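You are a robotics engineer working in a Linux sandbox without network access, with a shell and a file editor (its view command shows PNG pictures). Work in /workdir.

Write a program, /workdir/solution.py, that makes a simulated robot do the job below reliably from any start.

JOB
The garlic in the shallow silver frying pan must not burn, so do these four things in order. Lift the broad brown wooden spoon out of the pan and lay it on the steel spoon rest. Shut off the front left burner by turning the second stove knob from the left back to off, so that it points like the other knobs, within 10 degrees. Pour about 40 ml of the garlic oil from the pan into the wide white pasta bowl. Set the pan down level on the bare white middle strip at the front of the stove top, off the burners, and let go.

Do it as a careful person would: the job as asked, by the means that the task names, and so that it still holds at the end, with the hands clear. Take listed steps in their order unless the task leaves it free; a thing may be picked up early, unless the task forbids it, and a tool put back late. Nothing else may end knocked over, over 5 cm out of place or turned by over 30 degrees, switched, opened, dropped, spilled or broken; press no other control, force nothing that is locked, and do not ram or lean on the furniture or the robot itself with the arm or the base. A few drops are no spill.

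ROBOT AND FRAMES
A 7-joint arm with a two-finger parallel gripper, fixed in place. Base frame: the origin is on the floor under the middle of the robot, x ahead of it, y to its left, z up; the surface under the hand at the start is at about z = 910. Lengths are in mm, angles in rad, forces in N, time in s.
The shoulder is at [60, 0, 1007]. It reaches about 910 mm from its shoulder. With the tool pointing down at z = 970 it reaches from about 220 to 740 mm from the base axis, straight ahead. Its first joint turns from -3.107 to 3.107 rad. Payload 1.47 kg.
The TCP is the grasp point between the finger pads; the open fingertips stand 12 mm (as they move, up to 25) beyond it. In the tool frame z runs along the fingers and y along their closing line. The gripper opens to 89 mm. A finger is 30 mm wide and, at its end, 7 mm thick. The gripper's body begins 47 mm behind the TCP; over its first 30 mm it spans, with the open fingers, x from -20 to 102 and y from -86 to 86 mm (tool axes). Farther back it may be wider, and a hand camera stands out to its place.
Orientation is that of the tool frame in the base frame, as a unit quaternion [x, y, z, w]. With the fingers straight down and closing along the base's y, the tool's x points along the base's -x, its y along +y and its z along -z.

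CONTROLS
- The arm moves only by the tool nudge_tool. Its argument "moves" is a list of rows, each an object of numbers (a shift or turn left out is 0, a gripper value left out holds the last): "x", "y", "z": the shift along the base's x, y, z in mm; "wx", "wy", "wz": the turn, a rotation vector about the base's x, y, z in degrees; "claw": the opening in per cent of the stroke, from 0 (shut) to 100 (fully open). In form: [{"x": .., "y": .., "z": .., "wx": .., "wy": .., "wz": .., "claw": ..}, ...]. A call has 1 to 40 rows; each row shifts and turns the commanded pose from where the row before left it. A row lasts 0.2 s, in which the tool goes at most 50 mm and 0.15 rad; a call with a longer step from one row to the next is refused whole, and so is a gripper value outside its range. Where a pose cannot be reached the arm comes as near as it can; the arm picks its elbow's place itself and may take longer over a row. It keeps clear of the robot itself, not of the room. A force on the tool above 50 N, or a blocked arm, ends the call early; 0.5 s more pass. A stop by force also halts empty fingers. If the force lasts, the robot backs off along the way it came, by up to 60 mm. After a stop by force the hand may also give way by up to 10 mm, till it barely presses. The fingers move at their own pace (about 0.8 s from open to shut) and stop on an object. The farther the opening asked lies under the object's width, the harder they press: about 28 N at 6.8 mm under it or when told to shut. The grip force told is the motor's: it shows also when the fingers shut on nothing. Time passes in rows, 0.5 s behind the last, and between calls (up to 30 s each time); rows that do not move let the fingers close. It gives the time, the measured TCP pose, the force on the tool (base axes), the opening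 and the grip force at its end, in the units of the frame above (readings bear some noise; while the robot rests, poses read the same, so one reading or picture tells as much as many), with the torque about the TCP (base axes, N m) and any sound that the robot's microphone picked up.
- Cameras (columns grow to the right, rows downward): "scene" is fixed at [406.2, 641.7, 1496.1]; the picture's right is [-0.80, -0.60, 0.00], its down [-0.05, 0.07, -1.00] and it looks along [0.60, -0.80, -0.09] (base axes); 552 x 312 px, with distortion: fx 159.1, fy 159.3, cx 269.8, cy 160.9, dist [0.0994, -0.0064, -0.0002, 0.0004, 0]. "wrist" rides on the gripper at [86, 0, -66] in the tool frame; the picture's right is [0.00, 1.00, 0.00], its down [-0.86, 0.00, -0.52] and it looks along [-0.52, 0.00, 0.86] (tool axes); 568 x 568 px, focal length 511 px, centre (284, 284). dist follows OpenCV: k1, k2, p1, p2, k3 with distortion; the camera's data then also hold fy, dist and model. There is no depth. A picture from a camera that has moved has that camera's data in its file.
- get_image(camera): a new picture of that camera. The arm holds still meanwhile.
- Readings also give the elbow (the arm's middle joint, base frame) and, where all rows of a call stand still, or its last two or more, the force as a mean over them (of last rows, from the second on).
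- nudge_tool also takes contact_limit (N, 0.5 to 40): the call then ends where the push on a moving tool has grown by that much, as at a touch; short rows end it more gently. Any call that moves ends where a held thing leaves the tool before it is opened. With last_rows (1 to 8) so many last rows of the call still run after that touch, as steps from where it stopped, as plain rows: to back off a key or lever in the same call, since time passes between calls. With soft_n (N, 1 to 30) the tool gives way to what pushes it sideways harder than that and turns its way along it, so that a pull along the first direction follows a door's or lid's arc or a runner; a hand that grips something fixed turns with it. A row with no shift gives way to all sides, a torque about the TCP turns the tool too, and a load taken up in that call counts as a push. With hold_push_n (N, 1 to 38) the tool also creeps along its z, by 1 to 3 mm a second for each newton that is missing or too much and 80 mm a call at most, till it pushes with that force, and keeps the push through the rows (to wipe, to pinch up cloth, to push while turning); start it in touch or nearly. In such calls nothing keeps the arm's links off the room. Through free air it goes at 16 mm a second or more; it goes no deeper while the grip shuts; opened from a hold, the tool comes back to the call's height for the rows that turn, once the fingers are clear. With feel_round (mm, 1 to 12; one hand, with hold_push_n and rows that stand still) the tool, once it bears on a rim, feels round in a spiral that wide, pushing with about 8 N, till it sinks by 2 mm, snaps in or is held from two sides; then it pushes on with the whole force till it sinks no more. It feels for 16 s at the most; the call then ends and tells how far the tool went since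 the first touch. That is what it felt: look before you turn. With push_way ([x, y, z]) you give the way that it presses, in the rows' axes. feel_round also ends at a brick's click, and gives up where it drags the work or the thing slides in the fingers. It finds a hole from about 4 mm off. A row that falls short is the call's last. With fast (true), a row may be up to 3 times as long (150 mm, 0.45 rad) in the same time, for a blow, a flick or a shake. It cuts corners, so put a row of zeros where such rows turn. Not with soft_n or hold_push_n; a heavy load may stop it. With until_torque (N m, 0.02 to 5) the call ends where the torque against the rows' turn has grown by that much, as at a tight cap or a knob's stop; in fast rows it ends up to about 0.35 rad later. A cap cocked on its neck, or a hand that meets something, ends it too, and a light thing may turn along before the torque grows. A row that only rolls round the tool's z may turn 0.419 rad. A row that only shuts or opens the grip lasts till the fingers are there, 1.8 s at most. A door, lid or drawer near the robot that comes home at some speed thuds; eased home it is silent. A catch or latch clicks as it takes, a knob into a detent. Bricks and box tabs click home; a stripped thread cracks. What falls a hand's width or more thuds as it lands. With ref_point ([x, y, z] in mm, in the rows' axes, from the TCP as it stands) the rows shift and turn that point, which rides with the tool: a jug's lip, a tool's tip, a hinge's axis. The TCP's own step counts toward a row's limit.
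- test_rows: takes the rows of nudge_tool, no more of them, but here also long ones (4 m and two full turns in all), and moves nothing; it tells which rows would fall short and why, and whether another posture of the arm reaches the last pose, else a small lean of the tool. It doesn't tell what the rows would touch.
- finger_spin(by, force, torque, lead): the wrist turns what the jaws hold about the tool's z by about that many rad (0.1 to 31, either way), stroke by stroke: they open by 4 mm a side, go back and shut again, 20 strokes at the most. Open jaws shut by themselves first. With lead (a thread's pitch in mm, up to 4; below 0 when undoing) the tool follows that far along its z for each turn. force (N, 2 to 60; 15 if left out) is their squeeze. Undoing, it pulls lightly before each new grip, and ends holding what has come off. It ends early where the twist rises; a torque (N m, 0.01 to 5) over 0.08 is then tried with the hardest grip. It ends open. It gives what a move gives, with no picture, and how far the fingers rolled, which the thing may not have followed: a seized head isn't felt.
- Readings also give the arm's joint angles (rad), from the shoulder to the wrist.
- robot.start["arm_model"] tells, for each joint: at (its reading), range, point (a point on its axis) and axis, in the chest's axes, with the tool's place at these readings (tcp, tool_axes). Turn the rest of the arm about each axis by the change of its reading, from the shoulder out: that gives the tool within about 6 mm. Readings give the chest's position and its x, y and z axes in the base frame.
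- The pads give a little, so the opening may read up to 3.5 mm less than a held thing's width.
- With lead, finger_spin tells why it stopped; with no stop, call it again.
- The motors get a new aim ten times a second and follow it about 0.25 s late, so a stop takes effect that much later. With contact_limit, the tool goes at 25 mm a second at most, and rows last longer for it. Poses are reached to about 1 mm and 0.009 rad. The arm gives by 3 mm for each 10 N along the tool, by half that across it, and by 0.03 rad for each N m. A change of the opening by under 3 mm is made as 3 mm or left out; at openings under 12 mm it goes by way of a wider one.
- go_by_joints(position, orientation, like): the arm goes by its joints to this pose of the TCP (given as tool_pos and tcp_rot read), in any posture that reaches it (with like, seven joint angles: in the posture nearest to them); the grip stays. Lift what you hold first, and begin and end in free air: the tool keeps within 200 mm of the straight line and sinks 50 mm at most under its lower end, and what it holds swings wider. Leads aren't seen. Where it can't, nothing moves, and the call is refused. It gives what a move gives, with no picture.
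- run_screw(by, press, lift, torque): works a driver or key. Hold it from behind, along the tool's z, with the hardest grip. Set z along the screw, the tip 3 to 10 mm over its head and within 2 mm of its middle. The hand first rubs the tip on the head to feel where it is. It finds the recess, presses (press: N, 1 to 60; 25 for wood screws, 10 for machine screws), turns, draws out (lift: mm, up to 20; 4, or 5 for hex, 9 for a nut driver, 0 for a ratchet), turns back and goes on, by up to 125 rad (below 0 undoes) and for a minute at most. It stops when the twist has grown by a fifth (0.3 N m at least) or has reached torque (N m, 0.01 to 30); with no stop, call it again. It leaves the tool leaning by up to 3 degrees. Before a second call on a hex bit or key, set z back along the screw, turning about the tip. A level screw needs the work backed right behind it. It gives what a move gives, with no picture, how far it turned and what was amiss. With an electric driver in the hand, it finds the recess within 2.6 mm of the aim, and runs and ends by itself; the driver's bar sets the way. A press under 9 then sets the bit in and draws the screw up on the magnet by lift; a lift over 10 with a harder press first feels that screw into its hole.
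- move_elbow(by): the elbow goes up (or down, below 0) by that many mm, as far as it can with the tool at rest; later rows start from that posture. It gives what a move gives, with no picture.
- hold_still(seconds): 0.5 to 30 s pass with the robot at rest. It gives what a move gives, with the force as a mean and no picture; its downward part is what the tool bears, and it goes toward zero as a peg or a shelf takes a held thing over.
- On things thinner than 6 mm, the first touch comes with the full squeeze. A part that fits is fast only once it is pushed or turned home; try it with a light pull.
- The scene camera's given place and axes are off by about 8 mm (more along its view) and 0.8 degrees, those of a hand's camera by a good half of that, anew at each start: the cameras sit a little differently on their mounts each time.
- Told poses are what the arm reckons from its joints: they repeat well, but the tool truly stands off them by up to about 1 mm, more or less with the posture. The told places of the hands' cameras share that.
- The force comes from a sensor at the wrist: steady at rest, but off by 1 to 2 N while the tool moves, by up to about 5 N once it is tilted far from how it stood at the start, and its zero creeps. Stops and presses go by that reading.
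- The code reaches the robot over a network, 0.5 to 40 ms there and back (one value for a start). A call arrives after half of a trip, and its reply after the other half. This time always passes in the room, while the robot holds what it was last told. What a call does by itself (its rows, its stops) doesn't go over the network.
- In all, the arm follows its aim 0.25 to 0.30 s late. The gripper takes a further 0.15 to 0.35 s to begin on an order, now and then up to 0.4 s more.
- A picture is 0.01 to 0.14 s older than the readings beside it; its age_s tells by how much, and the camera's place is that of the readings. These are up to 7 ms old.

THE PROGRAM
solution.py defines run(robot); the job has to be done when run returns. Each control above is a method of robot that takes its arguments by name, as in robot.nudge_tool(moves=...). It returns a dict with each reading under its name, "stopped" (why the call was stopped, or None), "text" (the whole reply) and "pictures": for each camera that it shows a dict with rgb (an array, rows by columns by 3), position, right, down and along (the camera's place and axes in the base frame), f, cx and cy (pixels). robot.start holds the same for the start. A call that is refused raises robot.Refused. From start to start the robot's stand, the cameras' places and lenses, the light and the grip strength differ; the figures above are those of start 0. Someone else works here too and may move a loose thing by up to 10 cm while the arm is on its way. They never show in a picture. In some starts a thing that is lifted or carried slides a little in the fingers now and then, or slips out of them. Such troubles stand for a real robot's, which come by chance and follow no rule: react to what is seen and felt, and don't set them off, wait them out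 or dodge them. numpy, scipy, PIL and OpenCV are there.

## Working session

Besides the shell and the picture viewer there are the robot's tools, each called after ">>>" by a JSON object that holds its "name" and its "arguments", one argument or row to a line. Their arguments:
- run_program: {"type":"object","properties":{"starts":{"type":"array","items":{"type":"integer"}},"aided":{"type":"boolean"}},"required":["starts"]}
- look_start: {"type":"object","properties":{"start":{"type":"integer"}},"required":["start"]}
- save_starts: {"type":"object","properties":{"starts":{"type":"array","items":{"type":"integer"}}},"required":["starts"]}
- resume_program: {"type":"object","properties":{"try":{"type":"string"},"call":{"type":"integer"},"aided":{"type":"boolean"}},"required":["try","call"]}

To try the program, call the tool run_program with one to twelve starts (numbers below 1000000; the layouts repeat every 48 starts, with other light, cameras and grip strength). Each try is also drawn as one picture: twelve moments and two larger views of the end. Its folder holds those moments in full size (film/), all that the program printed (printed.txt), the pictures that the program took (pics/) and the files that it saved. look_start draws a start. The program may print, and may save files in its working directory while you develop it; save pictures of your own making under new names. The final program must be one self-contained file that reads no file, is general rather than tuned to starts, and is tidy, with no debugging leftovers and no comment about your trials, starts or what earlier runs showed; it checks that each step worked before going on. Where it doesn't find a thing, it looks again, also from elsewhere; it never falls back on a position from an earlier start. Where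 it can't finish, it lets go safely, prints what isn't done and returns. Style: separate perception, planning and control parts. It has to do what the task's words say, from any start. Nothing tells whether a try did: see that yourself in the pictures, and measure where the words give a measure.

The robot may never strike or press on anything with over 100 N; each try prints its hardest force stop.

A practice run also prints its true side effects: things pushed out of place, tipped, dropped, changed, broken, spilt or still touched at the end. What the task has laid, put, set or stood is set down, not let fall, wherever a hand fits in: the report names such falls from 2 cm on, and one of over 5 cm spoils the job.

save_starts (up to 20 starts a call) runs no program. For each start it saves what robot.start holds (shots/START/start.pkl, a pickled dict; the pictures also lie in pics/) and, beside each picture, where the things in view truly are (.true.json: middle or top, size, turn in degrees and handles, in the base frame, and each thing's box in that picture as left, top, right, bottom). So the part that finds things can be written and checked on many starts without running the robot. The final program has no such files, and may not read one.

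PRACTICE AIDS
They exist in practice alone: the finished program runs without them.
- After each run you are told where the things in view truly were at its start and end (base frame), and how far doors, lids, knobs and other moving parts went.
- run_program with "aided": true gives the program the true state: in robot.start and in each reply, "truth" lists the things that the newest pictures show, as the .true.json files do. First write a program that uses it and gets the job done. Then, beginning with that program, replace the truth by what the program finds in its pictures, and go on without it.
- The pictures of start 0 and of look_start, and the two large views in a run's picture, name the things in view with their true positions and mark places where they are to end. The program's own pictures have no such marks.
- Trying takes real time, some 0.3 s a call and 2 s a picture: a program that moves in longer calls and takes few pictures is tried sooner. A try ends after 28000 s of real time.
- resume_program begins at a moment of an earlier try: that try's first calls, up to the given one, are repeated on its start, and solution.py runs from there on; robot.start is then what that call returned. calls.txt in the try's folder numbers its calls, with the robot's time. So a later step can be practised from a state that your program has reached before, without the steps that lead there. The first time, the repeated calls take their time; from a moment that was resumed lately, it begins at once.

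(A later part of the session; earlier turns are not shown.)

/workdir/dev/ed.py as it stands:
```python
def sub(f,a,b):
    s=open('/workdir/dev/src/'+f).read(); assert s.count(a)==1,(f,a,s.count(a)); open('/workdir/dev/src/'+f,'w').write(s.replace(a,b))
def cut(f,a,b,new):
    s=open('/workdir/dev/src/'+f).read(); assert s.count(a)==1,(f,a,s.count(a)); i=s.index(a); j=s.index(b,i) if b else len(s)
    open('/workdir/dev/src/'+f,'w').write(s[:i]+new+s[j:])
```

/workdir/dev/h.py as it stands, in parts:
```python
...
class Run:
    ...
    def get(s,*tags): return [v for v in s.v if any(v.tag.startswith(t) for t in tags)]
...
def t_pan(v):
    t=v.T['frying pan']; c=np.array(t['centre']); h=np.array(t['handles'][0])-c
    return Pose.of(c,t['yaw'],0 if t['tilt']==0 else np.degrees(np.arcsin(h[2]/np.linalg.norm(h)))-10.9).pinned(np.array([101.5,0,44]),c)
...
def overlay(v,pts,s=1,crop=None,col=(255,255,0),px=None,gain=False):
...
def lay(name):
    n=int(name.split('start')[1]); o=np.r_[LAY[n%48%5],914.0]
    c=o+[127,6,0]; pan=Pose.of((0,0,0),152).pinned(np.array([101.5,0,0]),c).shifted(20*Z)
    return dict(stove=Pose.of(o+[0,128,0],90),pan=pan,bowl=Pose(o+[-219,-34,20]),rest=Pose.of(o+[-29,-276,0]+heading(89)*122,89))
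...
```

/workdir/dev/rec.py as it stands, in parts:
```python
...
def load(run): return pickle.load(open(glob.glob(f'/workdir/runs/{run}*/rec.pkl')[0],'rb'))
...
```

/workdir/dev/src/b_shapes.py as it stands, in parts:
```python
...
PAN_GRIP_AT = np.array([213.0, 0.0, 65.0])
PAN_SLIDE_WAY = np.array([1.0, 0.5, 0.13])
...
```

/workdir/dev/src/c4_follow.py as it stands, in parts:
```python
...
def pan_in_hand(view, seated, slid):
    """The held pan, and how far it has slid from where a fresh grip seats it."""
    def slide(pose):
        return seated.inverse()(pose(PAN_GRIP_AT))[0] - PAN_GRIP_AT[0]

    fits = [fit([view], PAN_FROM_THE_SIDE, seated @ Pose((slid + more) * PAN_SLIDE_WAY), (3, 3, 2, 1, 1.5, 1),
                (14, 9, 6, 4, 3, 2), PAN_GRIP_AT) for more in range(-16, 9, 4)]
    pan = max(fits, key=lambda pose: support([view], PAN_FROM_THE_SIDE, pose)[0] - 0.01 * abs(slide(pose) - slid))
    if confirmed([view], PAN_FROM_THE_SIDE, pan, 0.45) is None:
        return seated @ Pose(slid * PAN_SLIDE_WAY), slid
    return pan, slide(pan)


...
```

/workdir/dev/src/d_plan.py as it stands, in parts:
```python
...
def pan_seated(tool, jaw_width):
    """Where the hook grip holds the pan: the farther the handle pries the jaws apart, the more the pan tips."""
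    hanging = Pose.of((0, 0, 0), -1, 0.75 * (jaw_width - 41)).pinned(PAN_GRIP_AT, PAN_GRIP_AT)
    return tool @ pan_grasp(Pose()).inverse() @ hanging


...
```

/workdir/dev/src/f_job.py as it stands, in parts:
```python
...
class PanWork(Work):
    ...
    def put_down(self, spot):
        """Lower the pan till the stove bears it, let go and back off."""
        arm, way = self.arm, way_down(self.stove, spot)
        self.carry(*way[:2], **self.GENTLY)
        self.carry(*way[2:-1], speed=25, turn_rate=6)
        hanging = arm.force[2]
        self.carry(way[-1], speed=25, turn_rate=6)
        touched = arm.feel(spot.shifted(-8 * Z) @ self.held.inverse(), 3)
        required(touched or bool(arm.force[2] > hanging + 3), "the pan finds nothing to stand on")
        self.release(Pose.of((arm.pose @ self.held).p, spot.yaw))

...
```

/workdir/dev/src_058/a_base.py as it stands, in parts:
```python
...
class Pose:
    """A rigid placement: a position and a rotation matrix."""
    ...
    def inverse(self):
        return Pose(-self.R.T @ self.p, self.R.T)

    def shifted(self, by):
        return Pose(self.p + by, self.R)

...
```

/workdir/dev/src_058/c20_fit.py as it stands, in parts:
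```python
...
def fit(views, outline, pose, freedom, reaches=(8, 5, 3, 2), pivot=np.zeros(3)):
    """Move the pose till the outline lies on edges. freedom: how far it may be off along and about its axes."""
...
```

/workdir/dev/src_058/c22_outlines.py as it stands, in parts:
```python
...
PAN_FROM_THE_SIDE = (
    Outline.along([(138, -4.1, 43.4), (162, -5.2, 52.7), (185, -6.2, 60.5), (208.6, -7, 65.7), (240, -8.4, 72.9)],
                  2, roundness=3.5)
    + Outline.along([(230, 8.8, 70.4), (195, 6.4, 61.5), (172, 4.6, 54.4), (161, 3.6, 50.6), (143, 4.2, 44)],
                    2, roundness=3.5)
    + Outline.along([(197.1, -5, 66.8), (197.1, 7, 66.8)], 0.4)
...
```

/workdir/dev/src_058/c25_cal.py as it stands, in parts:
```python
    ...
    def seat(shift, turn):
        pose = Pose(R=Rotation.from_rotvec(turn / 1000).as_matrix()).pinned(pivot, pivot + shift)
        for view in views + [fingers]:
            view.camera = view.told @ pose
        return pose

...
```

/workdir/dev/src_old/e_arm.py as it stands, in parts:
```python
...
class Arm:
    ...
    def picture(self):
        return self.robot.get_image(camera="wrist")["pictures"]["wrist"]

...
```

```bash
cd /workdir/dev; python3 - <<'E'
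from ed import *
sub('c4_follow.py','''    fits = [fit([view], PAN_FROM_THE_SIDE, seated @ Pose((slid + more) * PAN_SLIDE_WAY), (3, 3, 2, 1, 1.5, 1),
                (14, 9, 6, 4, 3, 2), PAN_GRIP_AT) for more in range(-16, 9, 4)]
''','''    guesses = [seated @ Pose((slid + more) * PAN_SLIDE_WAY + aside * Y)
               for more in range(-16, 9, 4) for aside in (-6, 0, 6)]
    fits = [fit([view], PAN_FROM_THE_SIDE, guess, (3, 3, 2, 1, 1.5, 1), (14, 9, 6, 4, 3, 2), PAN_GRIP_AT)
            for guess in guesses]
''')
sub('f_job.py','spot.shifted(-8 * Z)','spot.shifted(-14 * Z)')
E
cat > t74.py <<'E'
from h import *
ims=[]
for n in ('058_start119','058_start118','058_start117','063_start115','061_start128'):
    R=Run(n); C=pickle.load(open(R.dir+'/calls.pkl','rb')); print(n); S=lay(n)['stove']
    idx=[i for i,v in enumerate(R.v) if v.tag=='carry<put_down' and v.jaw_width>28.5][:3]
    for i in [idx[0]-1]+idx:
        v=R.v[i]; t=v.T['frying pan']; seat=pan_seated(v.tool,v.jaw_width); T=t_pan(v)
        print('  #',i,v.r['t'],'w',v.jaw_width,'true pan',S.inverse()(T.p),'yaw',t['yaw'],'tilt',t['tilt'],'seated yaw %.1f'%seat.yaw,S.inverse()(seat.p),'F',v.r['F'],v.r['M'],'bowl',v.T['pasta bowl']['centre'],'age',v.picture.get('age_s'))
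        if n[-3:] in('119','118'): ims.append(cv2.resize(overlay(v,[],gain=True),(320,320)))
cv2.imwrite('/tmp/a.png',np.vstack([np.hstack(ims[:4]),np.hstack(ims[4:8])]))
E
python3 t74.py
```

```text
058_start119
  # 38 168.6 w 36.0 true pan [-157.   -61.7   70.8] yaw 122.0 tilt 3 seated yaw 125.3 [-147.9  -58.    71.5] F [0.0, -0.3, -9.4] [1.62, 1.01, -0.02] bowl [162.0, -519.0, 956.0] age 0.027
  # 39 172.3 w 38.4 true pan [-127.2  -10.3   26.4] yaw 105.0 tilt 19 seated yaw 121.3 [-100.2  -47.7   26.9] F [-0.2, 0.1, -9.1] [1.71, 0.67, 0.02] bowl [162.0, -519.0, 956.0] age 0.02
  # 40 175.8 w 37.9 true pan [-117.     2.7    8.5] yaw 115.0 tilt 5 seated yaw 121.6 [-101.1   -4.9   11.8] F [1.8, 0.7, -8.5] [1.58, 0.76, 0.48] bowl [162.0, -519.0, 956.0] age 0.027
  # 41 177.9 w 37.9 true pan [-107.7    4.8    1.7] yaw 118.0 tilt 1 seated yaw 122.0 [-98.1   9.1   5.2] F [2.3, 0.4, -7.7] [1.27, 0.78, 0.55] bowl [162.0, -519.0, 956.0] age 0.04
058_start118
  # 38 168.1 w 39.2 true pan [-157.8  -61.4   57.3] yaw 122.0 tilt 4 seated yaw 125.1 [-145.8  -48.7   63.2] F [-2.0, -1.8, -10.6] [1.5, 1.1, 0.15] bowl [112.0, -469.0, 956.0] age 0.096
  # 39 171.4 w 39.7 true pan [-118.2  -34.4   34.6] yaw 113.0 tilt 14 seated yaw 121.0 [-94.5 -40.7  35.8] F [-1.9, -1.8, -10.3] [1.63, 0.91, 0.06] bowl [112.0, -469.0, 956.0] age 0.105
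  # 40 175.1 w 39.2 true pan [-115.1    1.1   11.6] yaw 117.0 tilt 8 seated yaw 121.3 [-96.7   5.6  13.1] F [-0.1, -1.4, -9.3] [1.48, 0.89, 0.33] bowl [112.0, -469.0, 956.0] age 0.103
  # 41 177.1 w 38.7 true pan [-108.4    5.     4. ] yaw 119.0 tilt 1 seated yaw 121.4 [-95.8  18.1   8.5] F [0.0, -1.9, -9.9] [1.51, 0.9, 0.48] bowl [112.0, -469.0, 956.0] age 0.083
058_start117
  # 47 205.1 w 34.6 true pan [-154.8  -64.7   74.8] yaw 125.0 tilt 3 seated yaw 125.7 [-150.1  -59.2   73.6] F [0.1, -0.1, -9.7] [1.56, 1.01, 0.03] bowl [62.0, -569.0, 956.0] age 0.02
  # 48 208.2 w 37.1 true pan [-107.6  -52.6   24.1] yaw 120.0 tilt 6 seated yaw 121.9 [-99.5 -49.9  27.9] F [0.0, 0.4, -9.4] [1.56, 0.89, 0.11] bowl [62.0, -569.0, 956.0] age 0.038
  # 49 211.9 w 37.1 true pan [-108.9    2.1   10.2] yaw 119.0 tilt 6 seated yaw 121.5 [-100.3    4.3   12.1] F [0.2, 0.2, -9.7] [1.64, 0.92, 0.04] bowl [62.0, -569.0, 956.0] age 0.039
  # 50 213.7 w 37.1 true pan [-107.5    8.     5.2] yaw 119.0 tilt 1 seated yaw 121.5 [-100.1   12.3    8.3] F [1.5, 0.7, -9.0] [1.52, 0.77, 0.47] bowl [62.0, -569.0, 956.0] age 0.023
063_start115
  # 38 172.0 w 42.3 true pan [-156.   -62.8   70.9] yaw 122.0 tilt 2 seated yaw 125.0 [-146.   -49.1   76.5] F [0.0, 0.2, -9.1] [1.79, 1.05, -0.04] bowl [112.0, -519.0, 956.0] age 0.018
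  # 39 175.1 w 42.8 true pan [-121.3  -31.    33.9] yaw 111.0 tilt 17 seated yaw 120.9 [-98.7 -41.4  38. ] F [0.0, 0.1, -9.1] [1.89, 0.82, -0.04] bowl [112.0, -519.0, 956.0] age 0.027
  # 40 178.7 w 42.1 true pan [-115.4    2.4   11.8] yaw 115.0 tilt 8 seated yaw 120.9 [-98.8   5.6  13.6] F [1.5, 0.3, -7.2] [1.49, 0.76, 0.23] bowl [112.0, -519.0, 956.0] age 0.031
  # 41 180.8 w 42.1 true pan [-113.1    2.1    3.2] yaw 117.0 tilt 3 seated yaw 121.7 [-99.1  11.3   6.1] F [0.8, 0.0, -7.4] [1.45, 0.78, 0.14] bowl [112.0, -519.0, 956.0] age 0.051
061_start128
  # 38 160.3 w 36.0 true pan [-153.8  -65.    68.2] yaw 125.0 tilt 2 seated yaw 124.2 [-155.5  -63.5   68.6] F [-2.8, 1.2, -9.8] [1.63, 0.8, 0.55] bowl [112.0, -469.0, 956.0] age 0.101
  # 39 163.4 w 36.0 true pan [-106.4  -53.1   31.9] yaw 121.0 tilt 7 seated yaw 120.4 [-105.6  -54.2   30.8] F [-2.9, 1.0, -9.2] [1.63, 0.66, 0.44] bowl [112.0, -469.0, 956.0] age 0.097
  # 40 167.0 w 36.0 true pan [-106.4   -7.1    9.9] yaw 121.0 tilt 7 seated yaw 120.1 [-106.1   -8.2    8.4] F [-3.1, 1.1, -9.1] [1.63, 0.65, 0.46] bowl [112.0, -469.0, 956.0] age 0.103
  # 41 168.8 w 36.0 true pan [-104.    -3.2    2.9] yaw 121.0 tilt 3 seated yaw 120.9 [-105.2   -2.5    3.3] F [-3.0, 1.2, -9.2] [1.63, 0.66, 0.48] bowl [112.0, -469.0, 956.0] age 0.101
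```

View /tmp/a.png

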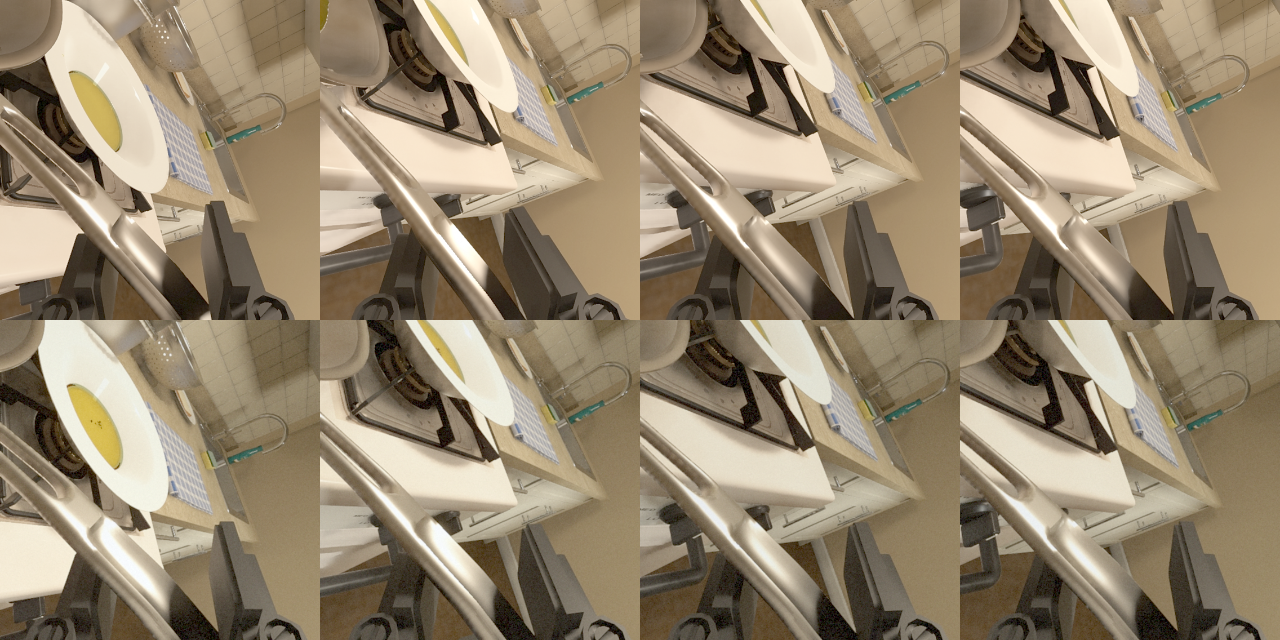

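```bash
cd /workdir/dev; wc -l src/*.py; cat build.py; ls /workdir/runs | tail -20
```

```text
  113 src/a_base.py
   42 src/b_shapes.py
  103 src/c1_view.py
  137 src/c20_fit.py
   47 src/c22_outlines.py
   58 src/c25_cal.py
  146 src/c3_find.py
   72 src/c4_follow.py
  178 src/d_plan.py
  182 src/e_arm.py
  366 src/f_job.py
 1444 total
import glob,sys
s=''.join(open(f).read().rstrip('\n')+'\n\n\n' for f in sorted(glob.glob('/workdir/dev/src/*.py'))).rstrip('\n')+'\n'
for t in sys.argv[1:]: s+='\n\n'+open(f'/workdir/dev/tail_{t}.py').read()
open('/workdir/solution.py','w').write(s); compile(s,'s','exec'); print(len(s.splitlines()),'lines')
061_start125
061_start126
061_start127
061_start128
061_start129
061_start130
061_start131
062_start111
062_start113
062_start114
062_start115
062_start121
063_start111
063_start113
063_start114
063_start115
063_start121
064_start111
064_start114
064_start121
```

```bash
cd /workdir/dev; cat src/a_base.py src/b_shapes.py src/c1_view.py
```

```text
"""Take the spoon out of the pan, shut off the burner, pour 40 ml of oil, set the pan down.

Parts: geometry, the shapes of the things, perception, planning, control, the job.
Lengths are in mm and angles in degrees unless a name says otherwise.
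"""
import contextlib
import copy
import functools
import itertools

import cv2
import numpy as np
from scipy.ndimage import gaussian_filter1d, label, maximum_filter
from scipy.optimize import least_squares
from scipy.spatial.transform import Rotation


class Trouble(Exception):
    """A step cannot be finished."""


def required(result, complaint):
    if result is None or result is False:
        raise Trouble(complaint)
    return result


# ======================================================================== geometry

X, Y, Z = np.eye(3)


def unit(v):
    return np.asarray(v, float) / np.linalg.norm(v)


def heading(yaw, rise=0.0):
    yaw, rise = np.radians([yaw, rise])
    return np.array([np.cos(yaw) * np.cos(rise), np.sin(yaw) * np.cos(rise), np.sin(rise)])


def wrapped(angle):
    return (angle + 180.0) % 360.0 - 180.0


def spin(axis, angle):
    return Rotation.from_rotvec(unit(axis) * np.radians(angle)).as_matrix()


def axes(z, x):
    """The rotation with this z axis and an x axis as near as can be to the given one."""
    z = unit(z)
    x = unit(x - z * (x @ z))
    return np.column_stack([x, np.cross(z, x), z])


class Pose:
    """A rigid placement: a position and a rotation matrix."""

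    def __init__(self, p=(0, 0, 0), R=np.eye(3)):
        self.p = np.array(p, float)
        self.R = np.array(R, float)

    @staticmethod
    def of(p, yaw=0.0, pitch=0.0, roll=0.0):
        """x points along yaw and rises by pitch; roll lifts the y side."""
        return Pose(p, spin(Z, yaw) @ spin(Y, -pitch) @ spin(X, roll))

    def __matmul__(self, other):
        return Pose(self(other.p), self.R @ other.R)

    def __call__(self, points):
        return np.asarray(points, float) @ self.R.T + self.p

    def inverse(self):
        return Pose(-self.R.T @ self.p, self.R.T)

    def shifted(self, by):
        return Pose(self.p + by, self.R)

    def turned(self, axis, angle, about=None):
        about = self.p if about is None else about
        R = spin(axis, angle)
        return Pose(about + R @ (self.p - about), R @ self.R)

    def pinned(self, point, place):
        """The same attitude, with a point of its own frame at the given place."""
        return Pose(place - self.R @ point, self.R)

    def step_to(self, other):
        """Shift and rotation vector (degrees) that lead to the other pose."""
        return other.p - self.p, Rotation.from_matrix(other.R @ self.R.T).as_rotvec(degrees=True)

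    def gap_to(self, other):
        return tuple(np.linalg.norm(part) for part in self.step_to(other))

    def towards(self, other, share):
        shift, turn = self.step_to(other)
        return Pose(self.p + share * shift, Rotation.from_rotvec(share * turn, degrees=True).as_matrix() @ self.R)

    @property
    def yaw(self):
        return np.degrees(np.arctan2(self.R[1, 0], self.R[0, 0]))

    @property
    def pitch(self):
        return np.degrees(np.arcsin(np.clip(self.R[2, 0], -1, 1)))

    @property
    def lean(self):
        return np.degrees(np.arccos(np.clip(self.R[2, 2], -1, 1)))


# ======================================================================== the robot and the things

WANTED_ML = 40.0
BURNER_FIRST_AFTER = 100.0  # seconds; from then on the burner goes before another try with the spoon
SURFACE_Z = 914.0
TRANSIT_Z = SURFACE_Z + 310

# In the tool's frame.
JAW_STROKE = 89.0
FINGER_CORNER = np.array([-15.0, 0.0, 24.5])
HAND_BOXES = np.array([[(0, 0, 16), (15, 26, 9)], [(0, 0, -20), (15, 44, 27)], [(41, 0, -97), (62, 86, 50)]])  # middle, half size
CAMERA_MOUNT = Pose((87, 0, -67), axes(np.array([-0.517, 0, 0.856]), Y))

# In the stove's frame: origin in the middle of the top's front edge, x out of the front, y to the cook's right.
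GRATE_HEIGHT = 20.0
PAN_BURNER = np.array([-165.0, -219.0, GRATE_HEIGHT])
BOWL_BURNER = PAN_BURNER * [1, -1, 1]
STRIP_SPOT = np.array([-107.5, 0.0, 0.0])
PANEL_Z = -76.0
BACK_POTS = np.array([(-300.0, y, 200.0) for y in range(-380, 381, 20)])  # behind this line the hand has no room

# In each thing's own frame.
SPOON_TIP = np.array([-152.5, 0.0, 0.0])
SPOON_BLADE = np.array([-105.0, 6.0, 0.0])
SPOON_GRIP_AT = np.array([120.0, 0.0, 0.0])
REST_DISH = np.array([-205.0, 0.0, 0.0])
PAN_LIP = np.array([-135.0, 0.0, 46.0])
PAN_GRIP_AT = np.array([213.0, 0.0, 65.0])
PAN_SLIDE_WAY = np.array([1.0, 0.5, 0.13])
BOWL_HEIGHT = 45.0
BOWL_FLOOR = 6.2

# Oil in the bowl: what covers its floor, what raises the pool by a millimetre, how far its edge climbs the wall.
FLOOR_ML = 16.0
POOL_ML_PER_MM = 8.3
MENISCUS = 1.3

# The millilitres that the pan still holds at a tilt.
POUR_TILTS = np.array([26.0, 32.5, 33.9, 35.6, 37.6, 39.8, 41.0, 45.6, 55.0])
POUR_KEPT = np.array([125.0, 77.0, 66.0, 56.0, 46.0, 33.0, 26.0, 13.0, 0.0])


# ======================================================================== perception: pictures

class View:
    """One wrist picture, with the places of the camera and the hand."""

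    def __init__(self, picture, tool, jaw_width, seat):
        self.picture, self.tool, self.jaw_width = picture, tool, jaw_width
        self.rgb = np.ascontiguousarray(picture["rgb"], np.uint8)
        self.told = Pose(picture["position"], np.column_stack([picture[k] for k in ("right", "down", "along")]))
        self.camera = self.told @ seat
        self.focal = picture["f"]
        self.centre = np.array([picture["cx"], picture["cy"]]) - 0.5
        self.smooth = cv2.GaussianBlur(self.rgb.astype(np.float32), (0, 0), 0.8)
        self.clear = self.beside_fingers()

    def beside_fingers(self):
        """Mask of the pixels that the fingers leave free."""
        tip = 25 - 13 * (self.jaw_width / JAW_STROKE) ** 2.5
        profile = ((-1.0, 0), (8, 0), (19, -13), (34, -55), (-1.0, -55))
        clear = np.full(self.rgb.shape[:2], 255, np.uint8)
        for side in (-1, 1):
            hull = [(x, side * (self.jaw_width / 2 + y), tip + z) for x in (-15, 16) for y, z in profile]
            outline = cv2.convexHull(self.project(self.tool(hull))[0].round().astype(np.int32))
            cv2.fillConvexPoly(clear, outline, 0)
            cv2.polylines(clear, [outline], True, 0, 10)
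        return clear

    def project(self, points):
        """Pixels and depths of points given in the base frame."""
        local = (points - self.camera.p) @ self.camera.R
        depth = np.maximum(local[..., 2], 1.0)
        return self.centre + self.focal * local[..., :2] / depth[..., None], depth

    def rays(self, pixels):
        local = np.column_stack([(pixels - self.centre) / self.focal, np.ones(len(pixels))])
        return local @ self.camera.R.T / np.linalg.norm(local, axis=1)[:, None]

    def shows(self, pixels, border=2.0):
        size = np.array(self.rgb.shape[1::-1])
        inside = ((pixels > border) & (pixels < size - 1 - border)).all(-1)
        column, row = np.moveaxis(np.clip(pixels, 0, size - 1).astype(int), -1, 0)
        return inside & (self.clear[row, column] > 0)

    def read(self, image, pixels):
        """The image's values at an array of pixels with two leading axes."""
        pixels = np.clip(pixels, -10, 10000).astype(np.float32)
        return cv2.remap(image, pixels[..., 0], pixels[..., 1], cv2.INTER_LINEAR, borderMode=cv2.BORDER_REPLICATE)

    def flatten(self, image, plane, xs, ys):
        """The image laid onto a grid in a plane (rows along y), and where it is valid."""
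        grid = np.stack(np.meshgrid(xs, ys, [0.0]), -1)[:, :, 0]
        pixels, _ = self.project(plane(grid))
        return self.read(image, pixels), self.shows(pixels)

    def painted(self, shares):
        """This view with a map of shares, 0 to 1, in place of its picture."""
        twin = copy.copy(self)
        twin.smooth = np.dstack([20 + 200 * shares] * 3).astype(np.float32)
        return twin

    def without_wood(self):
        """This view with the wooden pixels, and those next to them, left out."""
        wooden = 255 * (self.wood > 0.5).astype(np.uint8)
        twin = copy.copy(self)
        twin.clear = self.clear & ~cv2.dilate(wooden, np.ones((7, 7), np.uint8))
        vars(twin).pop("edges", None)
        return twin

    def tint(self):
        """Against the picture's own white, in logarithms: red over green, green over blue, and lightness."""
        shade = np.log(self.smooth + 14)
        samples = shade[::4, ::4][self.smooth[::4, ::4].max(2) < 250]
        whites = samples[samples[:, 1] >= np.percentile(samples[:, 1], 80)]
        red, green, blue = np.moveaxis(shade - np.median(whites, axis=0), 2, 0)
        return red - green, green - blue, green

    def wood(self):
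        redness, yellowness, light = self.tint
        margins = yellowness - 0.17 + 0.19 * light, redness - yellowness + 0.27, (light + 1.8) / 3
        return np.clip(0.5 + np.minimum.reduce(margins) / 0.16, 0, 1)

    def oil(self):
        redness, yellowness, _ = self.tint
        return np.clip(0.5 + np.minimum(yellowness - 0.4, yellowness - redness - 0.3) / 0.16, 0, 1)

    def edges(self):
        """Blurred edge directions: two channels that ignore which side is lighter, two that point to it."""
        grey = np.log(self.smooth.mean(2) + 30)
        across, down = (cv2.Sobel(grey, cv2.CV_32F, *order) / 8 for order in ((1, 0), (0, 1)))
        steepness = np.hypot(across, down) + 1e-6
        across, down = across / steepness, down / steepness
        crest = np.maximum(steepness - cv2.GaussianBlur(steepness, (0, 0), 2.5), 0)
        weight = np.tanh(crest / 0.025) * (self.clear > 0)
        field = np.dstack([across ** 2 - down ** 2, 2 * across * down, across, down]) * weight[..., None]
        field = cv2.GaussianBlur(field, (0, 0), 3.5)
        field[[0, -1]] = field[:, [0, -1]] = 0
        return field
```

```bash
cd /workdir/dev; cat src/c20_fit.py src/c22_outlines.py src/c25_cal.py
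```

```text
# ======================================================================== perception: outlines

class Outline:
    """Points along a thing's edges, in its own frame. Seen from above, the outside is to their right."""

    def __init__(self, points, tangents, roundness, contrast):
        self.points, self.tangents, self.roundness, self.contrast = points, tangents, roundness, contrast

    @staticmethod
    def along(corners, spacing=5.0, roundness=0.0, contrast=0):
        """roundness is the edge's radius; contrast is 1 if the outside is lighter, -1 if darker, 0 if either."""
        corners = np.asarray(corners, float)
        marks = np.r_[0, np.cumsum(np.linalg.norm(np.diff(corners, axis=0), axis=1))]
        stops = np.linspace(0, marks[-1], max(2, round(marks[-1] / spacing) + 1))
        path = np.column_stack([np.interp(stops, marks, column) for column in corners.T])
        steps = np.diff(path, axis=0)
        same = np.ones(len(steps))
        return Outline((path[1:] + path[:-1]) / 2, steps / np.linalg.norm(steps, axis=1)[:, None],
                       roundness * same, contrast * same)

    @staticmethod
    def ring(radius, height, spacing=6.0, start=0.0, end=360.0, roundness=0.0, contrast=0):
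        count = round(np.radians(end - start) * radius / spacing)
        angles = np.radians(start + (np.arange(count) + 0.5) * (end - start) / count)
        cos, sin, same = np.cos(angles), np.sin(angles), np.ones(count)
        return Outline(np.column_stack([radius * cos, radius * sin, height * same]),
                       np.column_stack([-sin, cos, 0 * same]), roundness * same, contrast * same)

    def __add__(self, other):
        return Outline(*(np.concatenate(both) for both in zip(vars(self).values(), vars(other).values())))

    def mirrored(self):
        """This outline together with its mirror image in y."""
        return self + Outline(self.points * [1, -1, 1], self.tangents * [-1, 1, -1], self.roundness, self.contrast)

    def thinned(self, count):
        return Outline(*(part[::max(1, len(part) // count)] for part in vars(self).values()))

    def seen_from(self, view, pose):
        """Where the edge points should show, their outward directions there, and their depths."""
        pixels, depth = view.project(pose(self.points))
        ahead = view.project(pose(self.points + self.tangents))[0] - pixels
        outward = ahead[:, ::-1] * [-1, 1] / (np.linalg.norm(ahead, axis=1)[:, None] + 1e-9)
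        return pixels + outward * (self.roundness * view.focal / depth)[:, None], outward, depth


def nearest_edges(view, pixels, outward, contrast, reach):
    """How far outward of each pixel the likeliest edge lies, and how strong it is. Soft shadows count little."""
    steps = np.arange(-reach - 4.5, reach + 4.6, 0.5)
    profile = view.read(view.smooth, pixels[:, None] + steps[:, None] * outward[:, None])
    slope = profile[:, 10:-6] - profile[:, 6:-10]
    strength = np.linalg.norm(slope, axis=2) * (slope.sum(2) * contrast[:, None] >= 0)
    before, here, after = strength[:, :-2], strength[:, 1:-1], strength[:, 2:]
    gradual = np.linalg.norm(profile[:, 17:-1] - profile[:, 1:-17], axis=2) / 4
    sharpness = np.clip(2 * (1 - gradual / (here + 1e-6)), 0, 1)
    steps = steps[9:-9]
    relative = sharpness * here / (profile[:, 9:-9].mean(2) + 20)
    merit = ((here >= before) & (here > after)) * np.tanh(relative / 0.5) * np.exp(-(steps / reach) ** 2)
    best = np.arange(len(pixels)), merit.argmax(1)
    between = (before[best] - after[best]) / np.minimum(before[best] - 2 * here[best] + after[best], -1e-6)
    return steps[best[1]] + 0.25 * np.clip(between, -1, 1), relative[best] * (merit[best] > 0)


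def edge_gaps(view, outline, pose, reach):
    """For the visible points: pixels to their edges, weights, and how a small move of the thing changes them."""
    pixels, outward, depth = outline.seen_from(view, pose)
    shown = view.shows(pixels) & (depth > 30)
    if not shown.any():
        return np.zeros(0), np.zeros(0), np.zeros((0, 6))
    pixels, outward, depth = pixels[shown], outward[shown], depth[shown]
    gaps, strength = nearest_edges(view, pixels, outward, outline.contrast[shown], reach)
    slant = (outward * (pixels - view.centre)).sum(1) / view.focal
    push = np.column_stack([outward, -slant]) * (view.focal / depth)[:, None] @ view.camera.R.T @ pose.R
    return gaps, np.clip((strength - 0.04) / 0.08, 0, 1), np.hstack([push, np.cross(outline.points[shown], push)])


def support(views, outline, pose, slack=1.5):
    """The share of the outline's visible points that lie on edges, and how many are visible."""
    gaps, weights, _ = (np.concatenate(part) for part in zip(*(edge_gaps(v, outline, pose, 2 * slack) for v in views)))
    return float(((np.abs(gaps) < slack) * weights).sum() / max(len(gaps), 20)), len(gaps)


def fit(views, outline, pose, freedom, reaches=(8, 5, 3, 2), pivot=np.zeros(3)):
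    """Move the pose till the outline lies on edges. freedom: how far it may be off along and about its axes."""
    freedom = np.r_[freedom[:3], np.radians(freedom[3:])]
    moved = np.zeros(6)
    for reach in reaches:
        gaps, weights, effect = (np.concatenate(part) for part in
                                 zip(*(edge_gaps(view, outline, pose, reach) for view in views)))
        effect[:, 3:] -= np.cross(pivot, effect[:, :3])
        effect *= freedom
        step = np.zeros(6)
        for scale in reach * np.array([0.6, 0.4, 0.3, 0.25, 0.25]):
            trust = weights / (1 + ((gaps - effect @ step) / scale) ** 2) ** 2 / 6
            step = np.linalg.solve(effect.T * trust @ effect + np.eye(6), effect.T @ (trust * gaps) - moved)
        moved += step
        step *= freedom
        pose = pose @ Pose(R=Rotation.from_rotvec(step[3:]).as_matrix()).pinned(pivot, pivot + step[:3])
    return pose


def coverage(views, outline, pose, shifts):
    """For each shift of the pose: how much edge lies under the outline."""
    points = pose(outline.points)
    total = np.zeros(len(shifts))
    for view in views:
        pixels, outward, _ = outline.seen_from(view, pose)
        moved = view.project(points + shifts[:, None])[0] + (pixels - view.project(points)[0])
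        x, y = outward.T
        either = outline.contrast == 0
        wanted = np.column_stack([(x * x - y * y) * either, 2 * x * y * either, outward * outline.contrast[:, None]])
        total += np.einsum("snc,nc->s", view.read(view.edges, moved), wanted)
    return total


def best_of(views, outline, poses):
    return max(poses, key=lambda pose: support(views, outline, pose)[0])


def best_fit(views, outline, guesses, *manner):
    """Of the fits that begin at these guesses, the one with the most support."""
    return best_of(views, outline, [fit(views, outline, guess, *manner) for guess in guesses])


def search(views, outline, guess, radius, step, turns=(0.0,), pivot=np.zeros(3)):
    """The guess, shifted in its own xy plane and turned about its z, where the outline lies best on edges."""
    offsets = np.arange(-radius, radius + 0.1, step)
    shifts = np.stack(np.meshgrid(offsets, offsets, [0.0]), -1).reshape(-1, 3) @ guess.R.T
    poses = [guess.turned(guess.R[:, 2], turn, guess(pivot)) for turn in turns]
    scores = np.array([coverage(views, outline.thinned(50), pose, shifts) for pose in poses])
    peaks = scores == maximum_filter(scores.reshape(len(poses), len(offsets), -1), 3).reshape(scores.shape)
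    turn_of, shift_of = np.unravel_index(np.argsort(-scores * peaks, axis=None)[:5], scores.shape)
    guesses = [poses[turn].shifted(shifts[shift]) for turn, shift in zip(turn_of, shift_of)]
    freedom = (step, step, 0, 0, 0, np.ptp(turns[:2]))
    return best_fit(views, outline, guesses, freedom, (10, 7, 5, 3, 2), pivot)


# ======================================================================== perception: what the things look like

FINGERS = (Outline.along([(-14, 44.4, 8), (-14, 44.4, -7)], 1.5, contrast=1)
           + Outline.along([(11, 44.4, 10.5), (-11, 44.4, 10.5)], 1.5, contrast=1)
           + Outline.along([(15, 51, 11), (15, 47.5, 11)], 1, contrast=1)).mirrored()

STOVE = (Outline.along([(6.3, 0, -0.4), (6.3, 378, -0.4)], 10, contrast=-1)
         + Outline.along([(0, 381, 0), (-330, 381, 0)], 10, contrast=-1)
         + Outline.along([(-480, 112.3, 0), (-60, 112.3, 0)], 10, contrast=1)
         + Outline.along([(-48.3, 120, 0), (-48.3, 320, 0)], 10, contrast=1)).mirrored()

REST = (Outline.along([(-14, 39, 29.5), (-45, 38.3, 29), (-80, 38.3, 25), (-105, 41, 22), (-122, 44.5, 21),
                       (-135, 51.5, 20), (-150, 55.7, 19.5), (-180, 58, 19.5), (-195, 56.5, 20), (-209, 52.4, 20.3),
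                       (-222, 44, 21), (-232.5, 33, 22), (-239, 19.5, 22.3), (-242.6, 0, 22.5)], 6, contrast=1)
        + Outline.along([(-16.6, 0, 10.7), (-16.6, 36, 10.7)], 4, roundness=17.9, contrast=1)).mirrored()

SPOON = Outline.along([(-148, -18, 4), (-142, -22.5, 4), (-123, -26.3, 3.6), (-104, -24, 1.7), (-84, -21, 0.3),
                       (-65, -15.7, 0.3), (-46, -11.7, 1.2), (-26, -8.4, 2.4), (0, -7, 2.5), (53, -7.6, 1.5),
                       (133, -9.2, 1.2), (144, -8.8, 1), (149.5, -5, 0), (151, 0, 0), (149, 4.7, 0), (143.5, 8.7, 1.5),
                       (57, 8.2, 2.3), (10, 8.5, 2), (-12, 10.8, 2.7), (-27, 14.5, 3.3), (-39, 21, 3.3), (-65, 33, 2.5),
                       (-80, 38, 2.2), (-98, 39.3, 2.8), (-120, 36.5, 3.5), (-136, 27.3, 3.7), (-145.3, 9.7, 4.2),
                       (-149.7, -9.5, 4.4), (-148, -18, 4)], 4, roundness=2)

PAN_RIM = Outline.ring(133.3, 45.3, roundness=2.2)
PAN_HANDLE = (Outline.along([(142, -4.4, 45.2), (160, -4.5, 52.2), (180, -5.3, 58.3), (199, -6.4, 63.7),
                             (218, -7.8, 68.8), (238, -8.7, 72.9), (258, -8.8, 76.6), (277, -8.6, 80),
                             (297, -8.6, 81.6), (318, -8.3, 82)], 4, roundness=3.4)
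              + Outline.along([(321, -9.2, 82.4), (326, -8, 82.5), (329.5, -5, 82.8), (330.8, 0, 83)], 2, roundness=2)
              ).mirrored()
PAN = PAN_RIM + PAN_HANDLE
PAN_FROM_THE_SIDE = (
    Outline.along([(138, -4.1, 43.4), (162, -5.2, 52.7), (185, -6.2, 60.5), (208.6, -7, 65.7), (240, -8.4, 72.9)],
                  2, roundness=3.5)
    + Outline.along([(230, 8.8, 70.4), (195, 6.4, 61.5), (172, 4.6, 54.4), (161, 3.6, 50.6), (143, 4.2, 44)],
                    2, roundness=3.5)
    + Outline.along([(197.1, -5, 66.8), (197.1, 7, 66.8)], 0.4)
    + Outline.ring(133.3, 45.5, 1.5, -14, 28, roundness=2.2)
    + Outline.along([(117.7, 62.4, 44.9), (109.1, 76, 44.1), (99.1, 88.6, 43.5), (87.7, 99.9, 42.9)], 2, roundness=2.2))

BOWL = Outline.ring(113, 45, roundness=2.2, contrast=-1)

KNOB_SKIRT = Outline.ring(20.4, -2.5, 3, contrast=1)
KNOB_MARK = Outline.along([(5, -1.5, 23), (17.5, -1.5, 23), (17.5, 1.5, 23), (5, 1.5, 23), (5, -1.5, 23)], 1.5,
                          contrast=-1)
KNOB = KNOB_SKIRT + KNOB_MARK


# ======================================================================== perception: the camera's seat on the hand

def shared_points(views):
    """For pairs of views that look the same way: the pixels of the spots that both show."""
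    features = []
    for view in views:
        grey = (255 * np.sqrt(cv2.cvtColor(view.rgb, cv2.COLOR_RGB2GRAY) / 255)).astype(np.uint8)
        spots, marks = cv2.SIFT_create(900, contrastThreshold=0.015).detectAndCompute(grey, view.clear)
        if len(spots) > 2:
            features.append((view, np.array([spot.pt for spot in spots]) - 0.25, marks))
    pairs = []
    for (a, in_a, marks_a), (b, in_b, marks_b) in itertools.combinations(features, 2):
        if a.told.gap_to(b.told)[0] > 30 and a.told.R[:, 2] @ b.told.R[:, 2] > 0.65:
            good = [best for best, second in cv2.BFMatcher().knnMatch(marks_a, marks_b, k=2)
                    if best.distance < 0.75 * second.distance]
            pairs.append((a, b, in_a[[m.queryIdx for m in good]], in_b[[m.trainIdx for m in good]]))
    return pairs


def ray_misses(a, b, in_a, in_b):
    """By how many pixels the rays of matched spots pass each other."""
    base = unit(b.camera.p - a.camera.p)
    from_a, from_b = np.cross(a.rays(in_a), base), np.cross(b.rays(in_b), base)
    return a.focal * (from_a * b.rays(in_b)).sum(1) / np.sqrt((from_a ** 2 + from_b ** 2).sum(1))


def camera_seat(views):
    """How the camera really sits: shifted so that the open fingers fit, turned so that the views agree."""
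    pairs = shared_points(views)
    first = views[0]
    brightest = dict(first.picture, rgb=np.max([view.rgb for view in views], axis=0))
    fingers = View(brightest, first.tool, first.jaw_width, Pose())
    fingers.clear[:] = 255
    pivot = CAMERA_MOUNT.inverse()(np.zeros(3))

    def seat(shift, turn):
        pose = Pose(R=Rotation.from_rotvec(turn / 1000).as_matrix()).pinned(pivot, pivot + shift)
        for view in views + [fingers]:
            view.camera = view.told @ pose
        return pose

    def misses(turn, shift, pairs):
        seat(shift, turn)
        return np.concatenate([ray_misses(*pair) for pair in pairs] + [turn / 20])

    shift, turn = np.zeros(3), np.zeros(3)
    guesses = [first.tool.shifted(first.told.R @ (right, down, 0)) for right in range(-12, 13, 4) for down in (-8, 0, 8)]
    for bound, reaches in ((16.0, (32, 20, 10, 5, 3)), (4.0, (8, 4, 2)), (2.0, (4, 2))):
        seen = best_fit([fingers], FINGERS, guesses, (12, 12, 12, 1, 0, 0), reaches)
        guesses = [first.tool]
        shift = shift - (seen.p - first.tool.p) @ first.told.R
        seat(shift, turn)
        near = [np.abs(ray_misses(*pair)) < bound for pair in pairs]
        kept = [(a, b, in_a[keep], in_b[keep]) for (a, b, in_a, in_b), keep in zip(pairs, near)]
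        turn = least_squares(misses, turn, args=(shift, kept), loss="cauchy", f_scale=bound / 6).x
    return seat(shift, turn)
```

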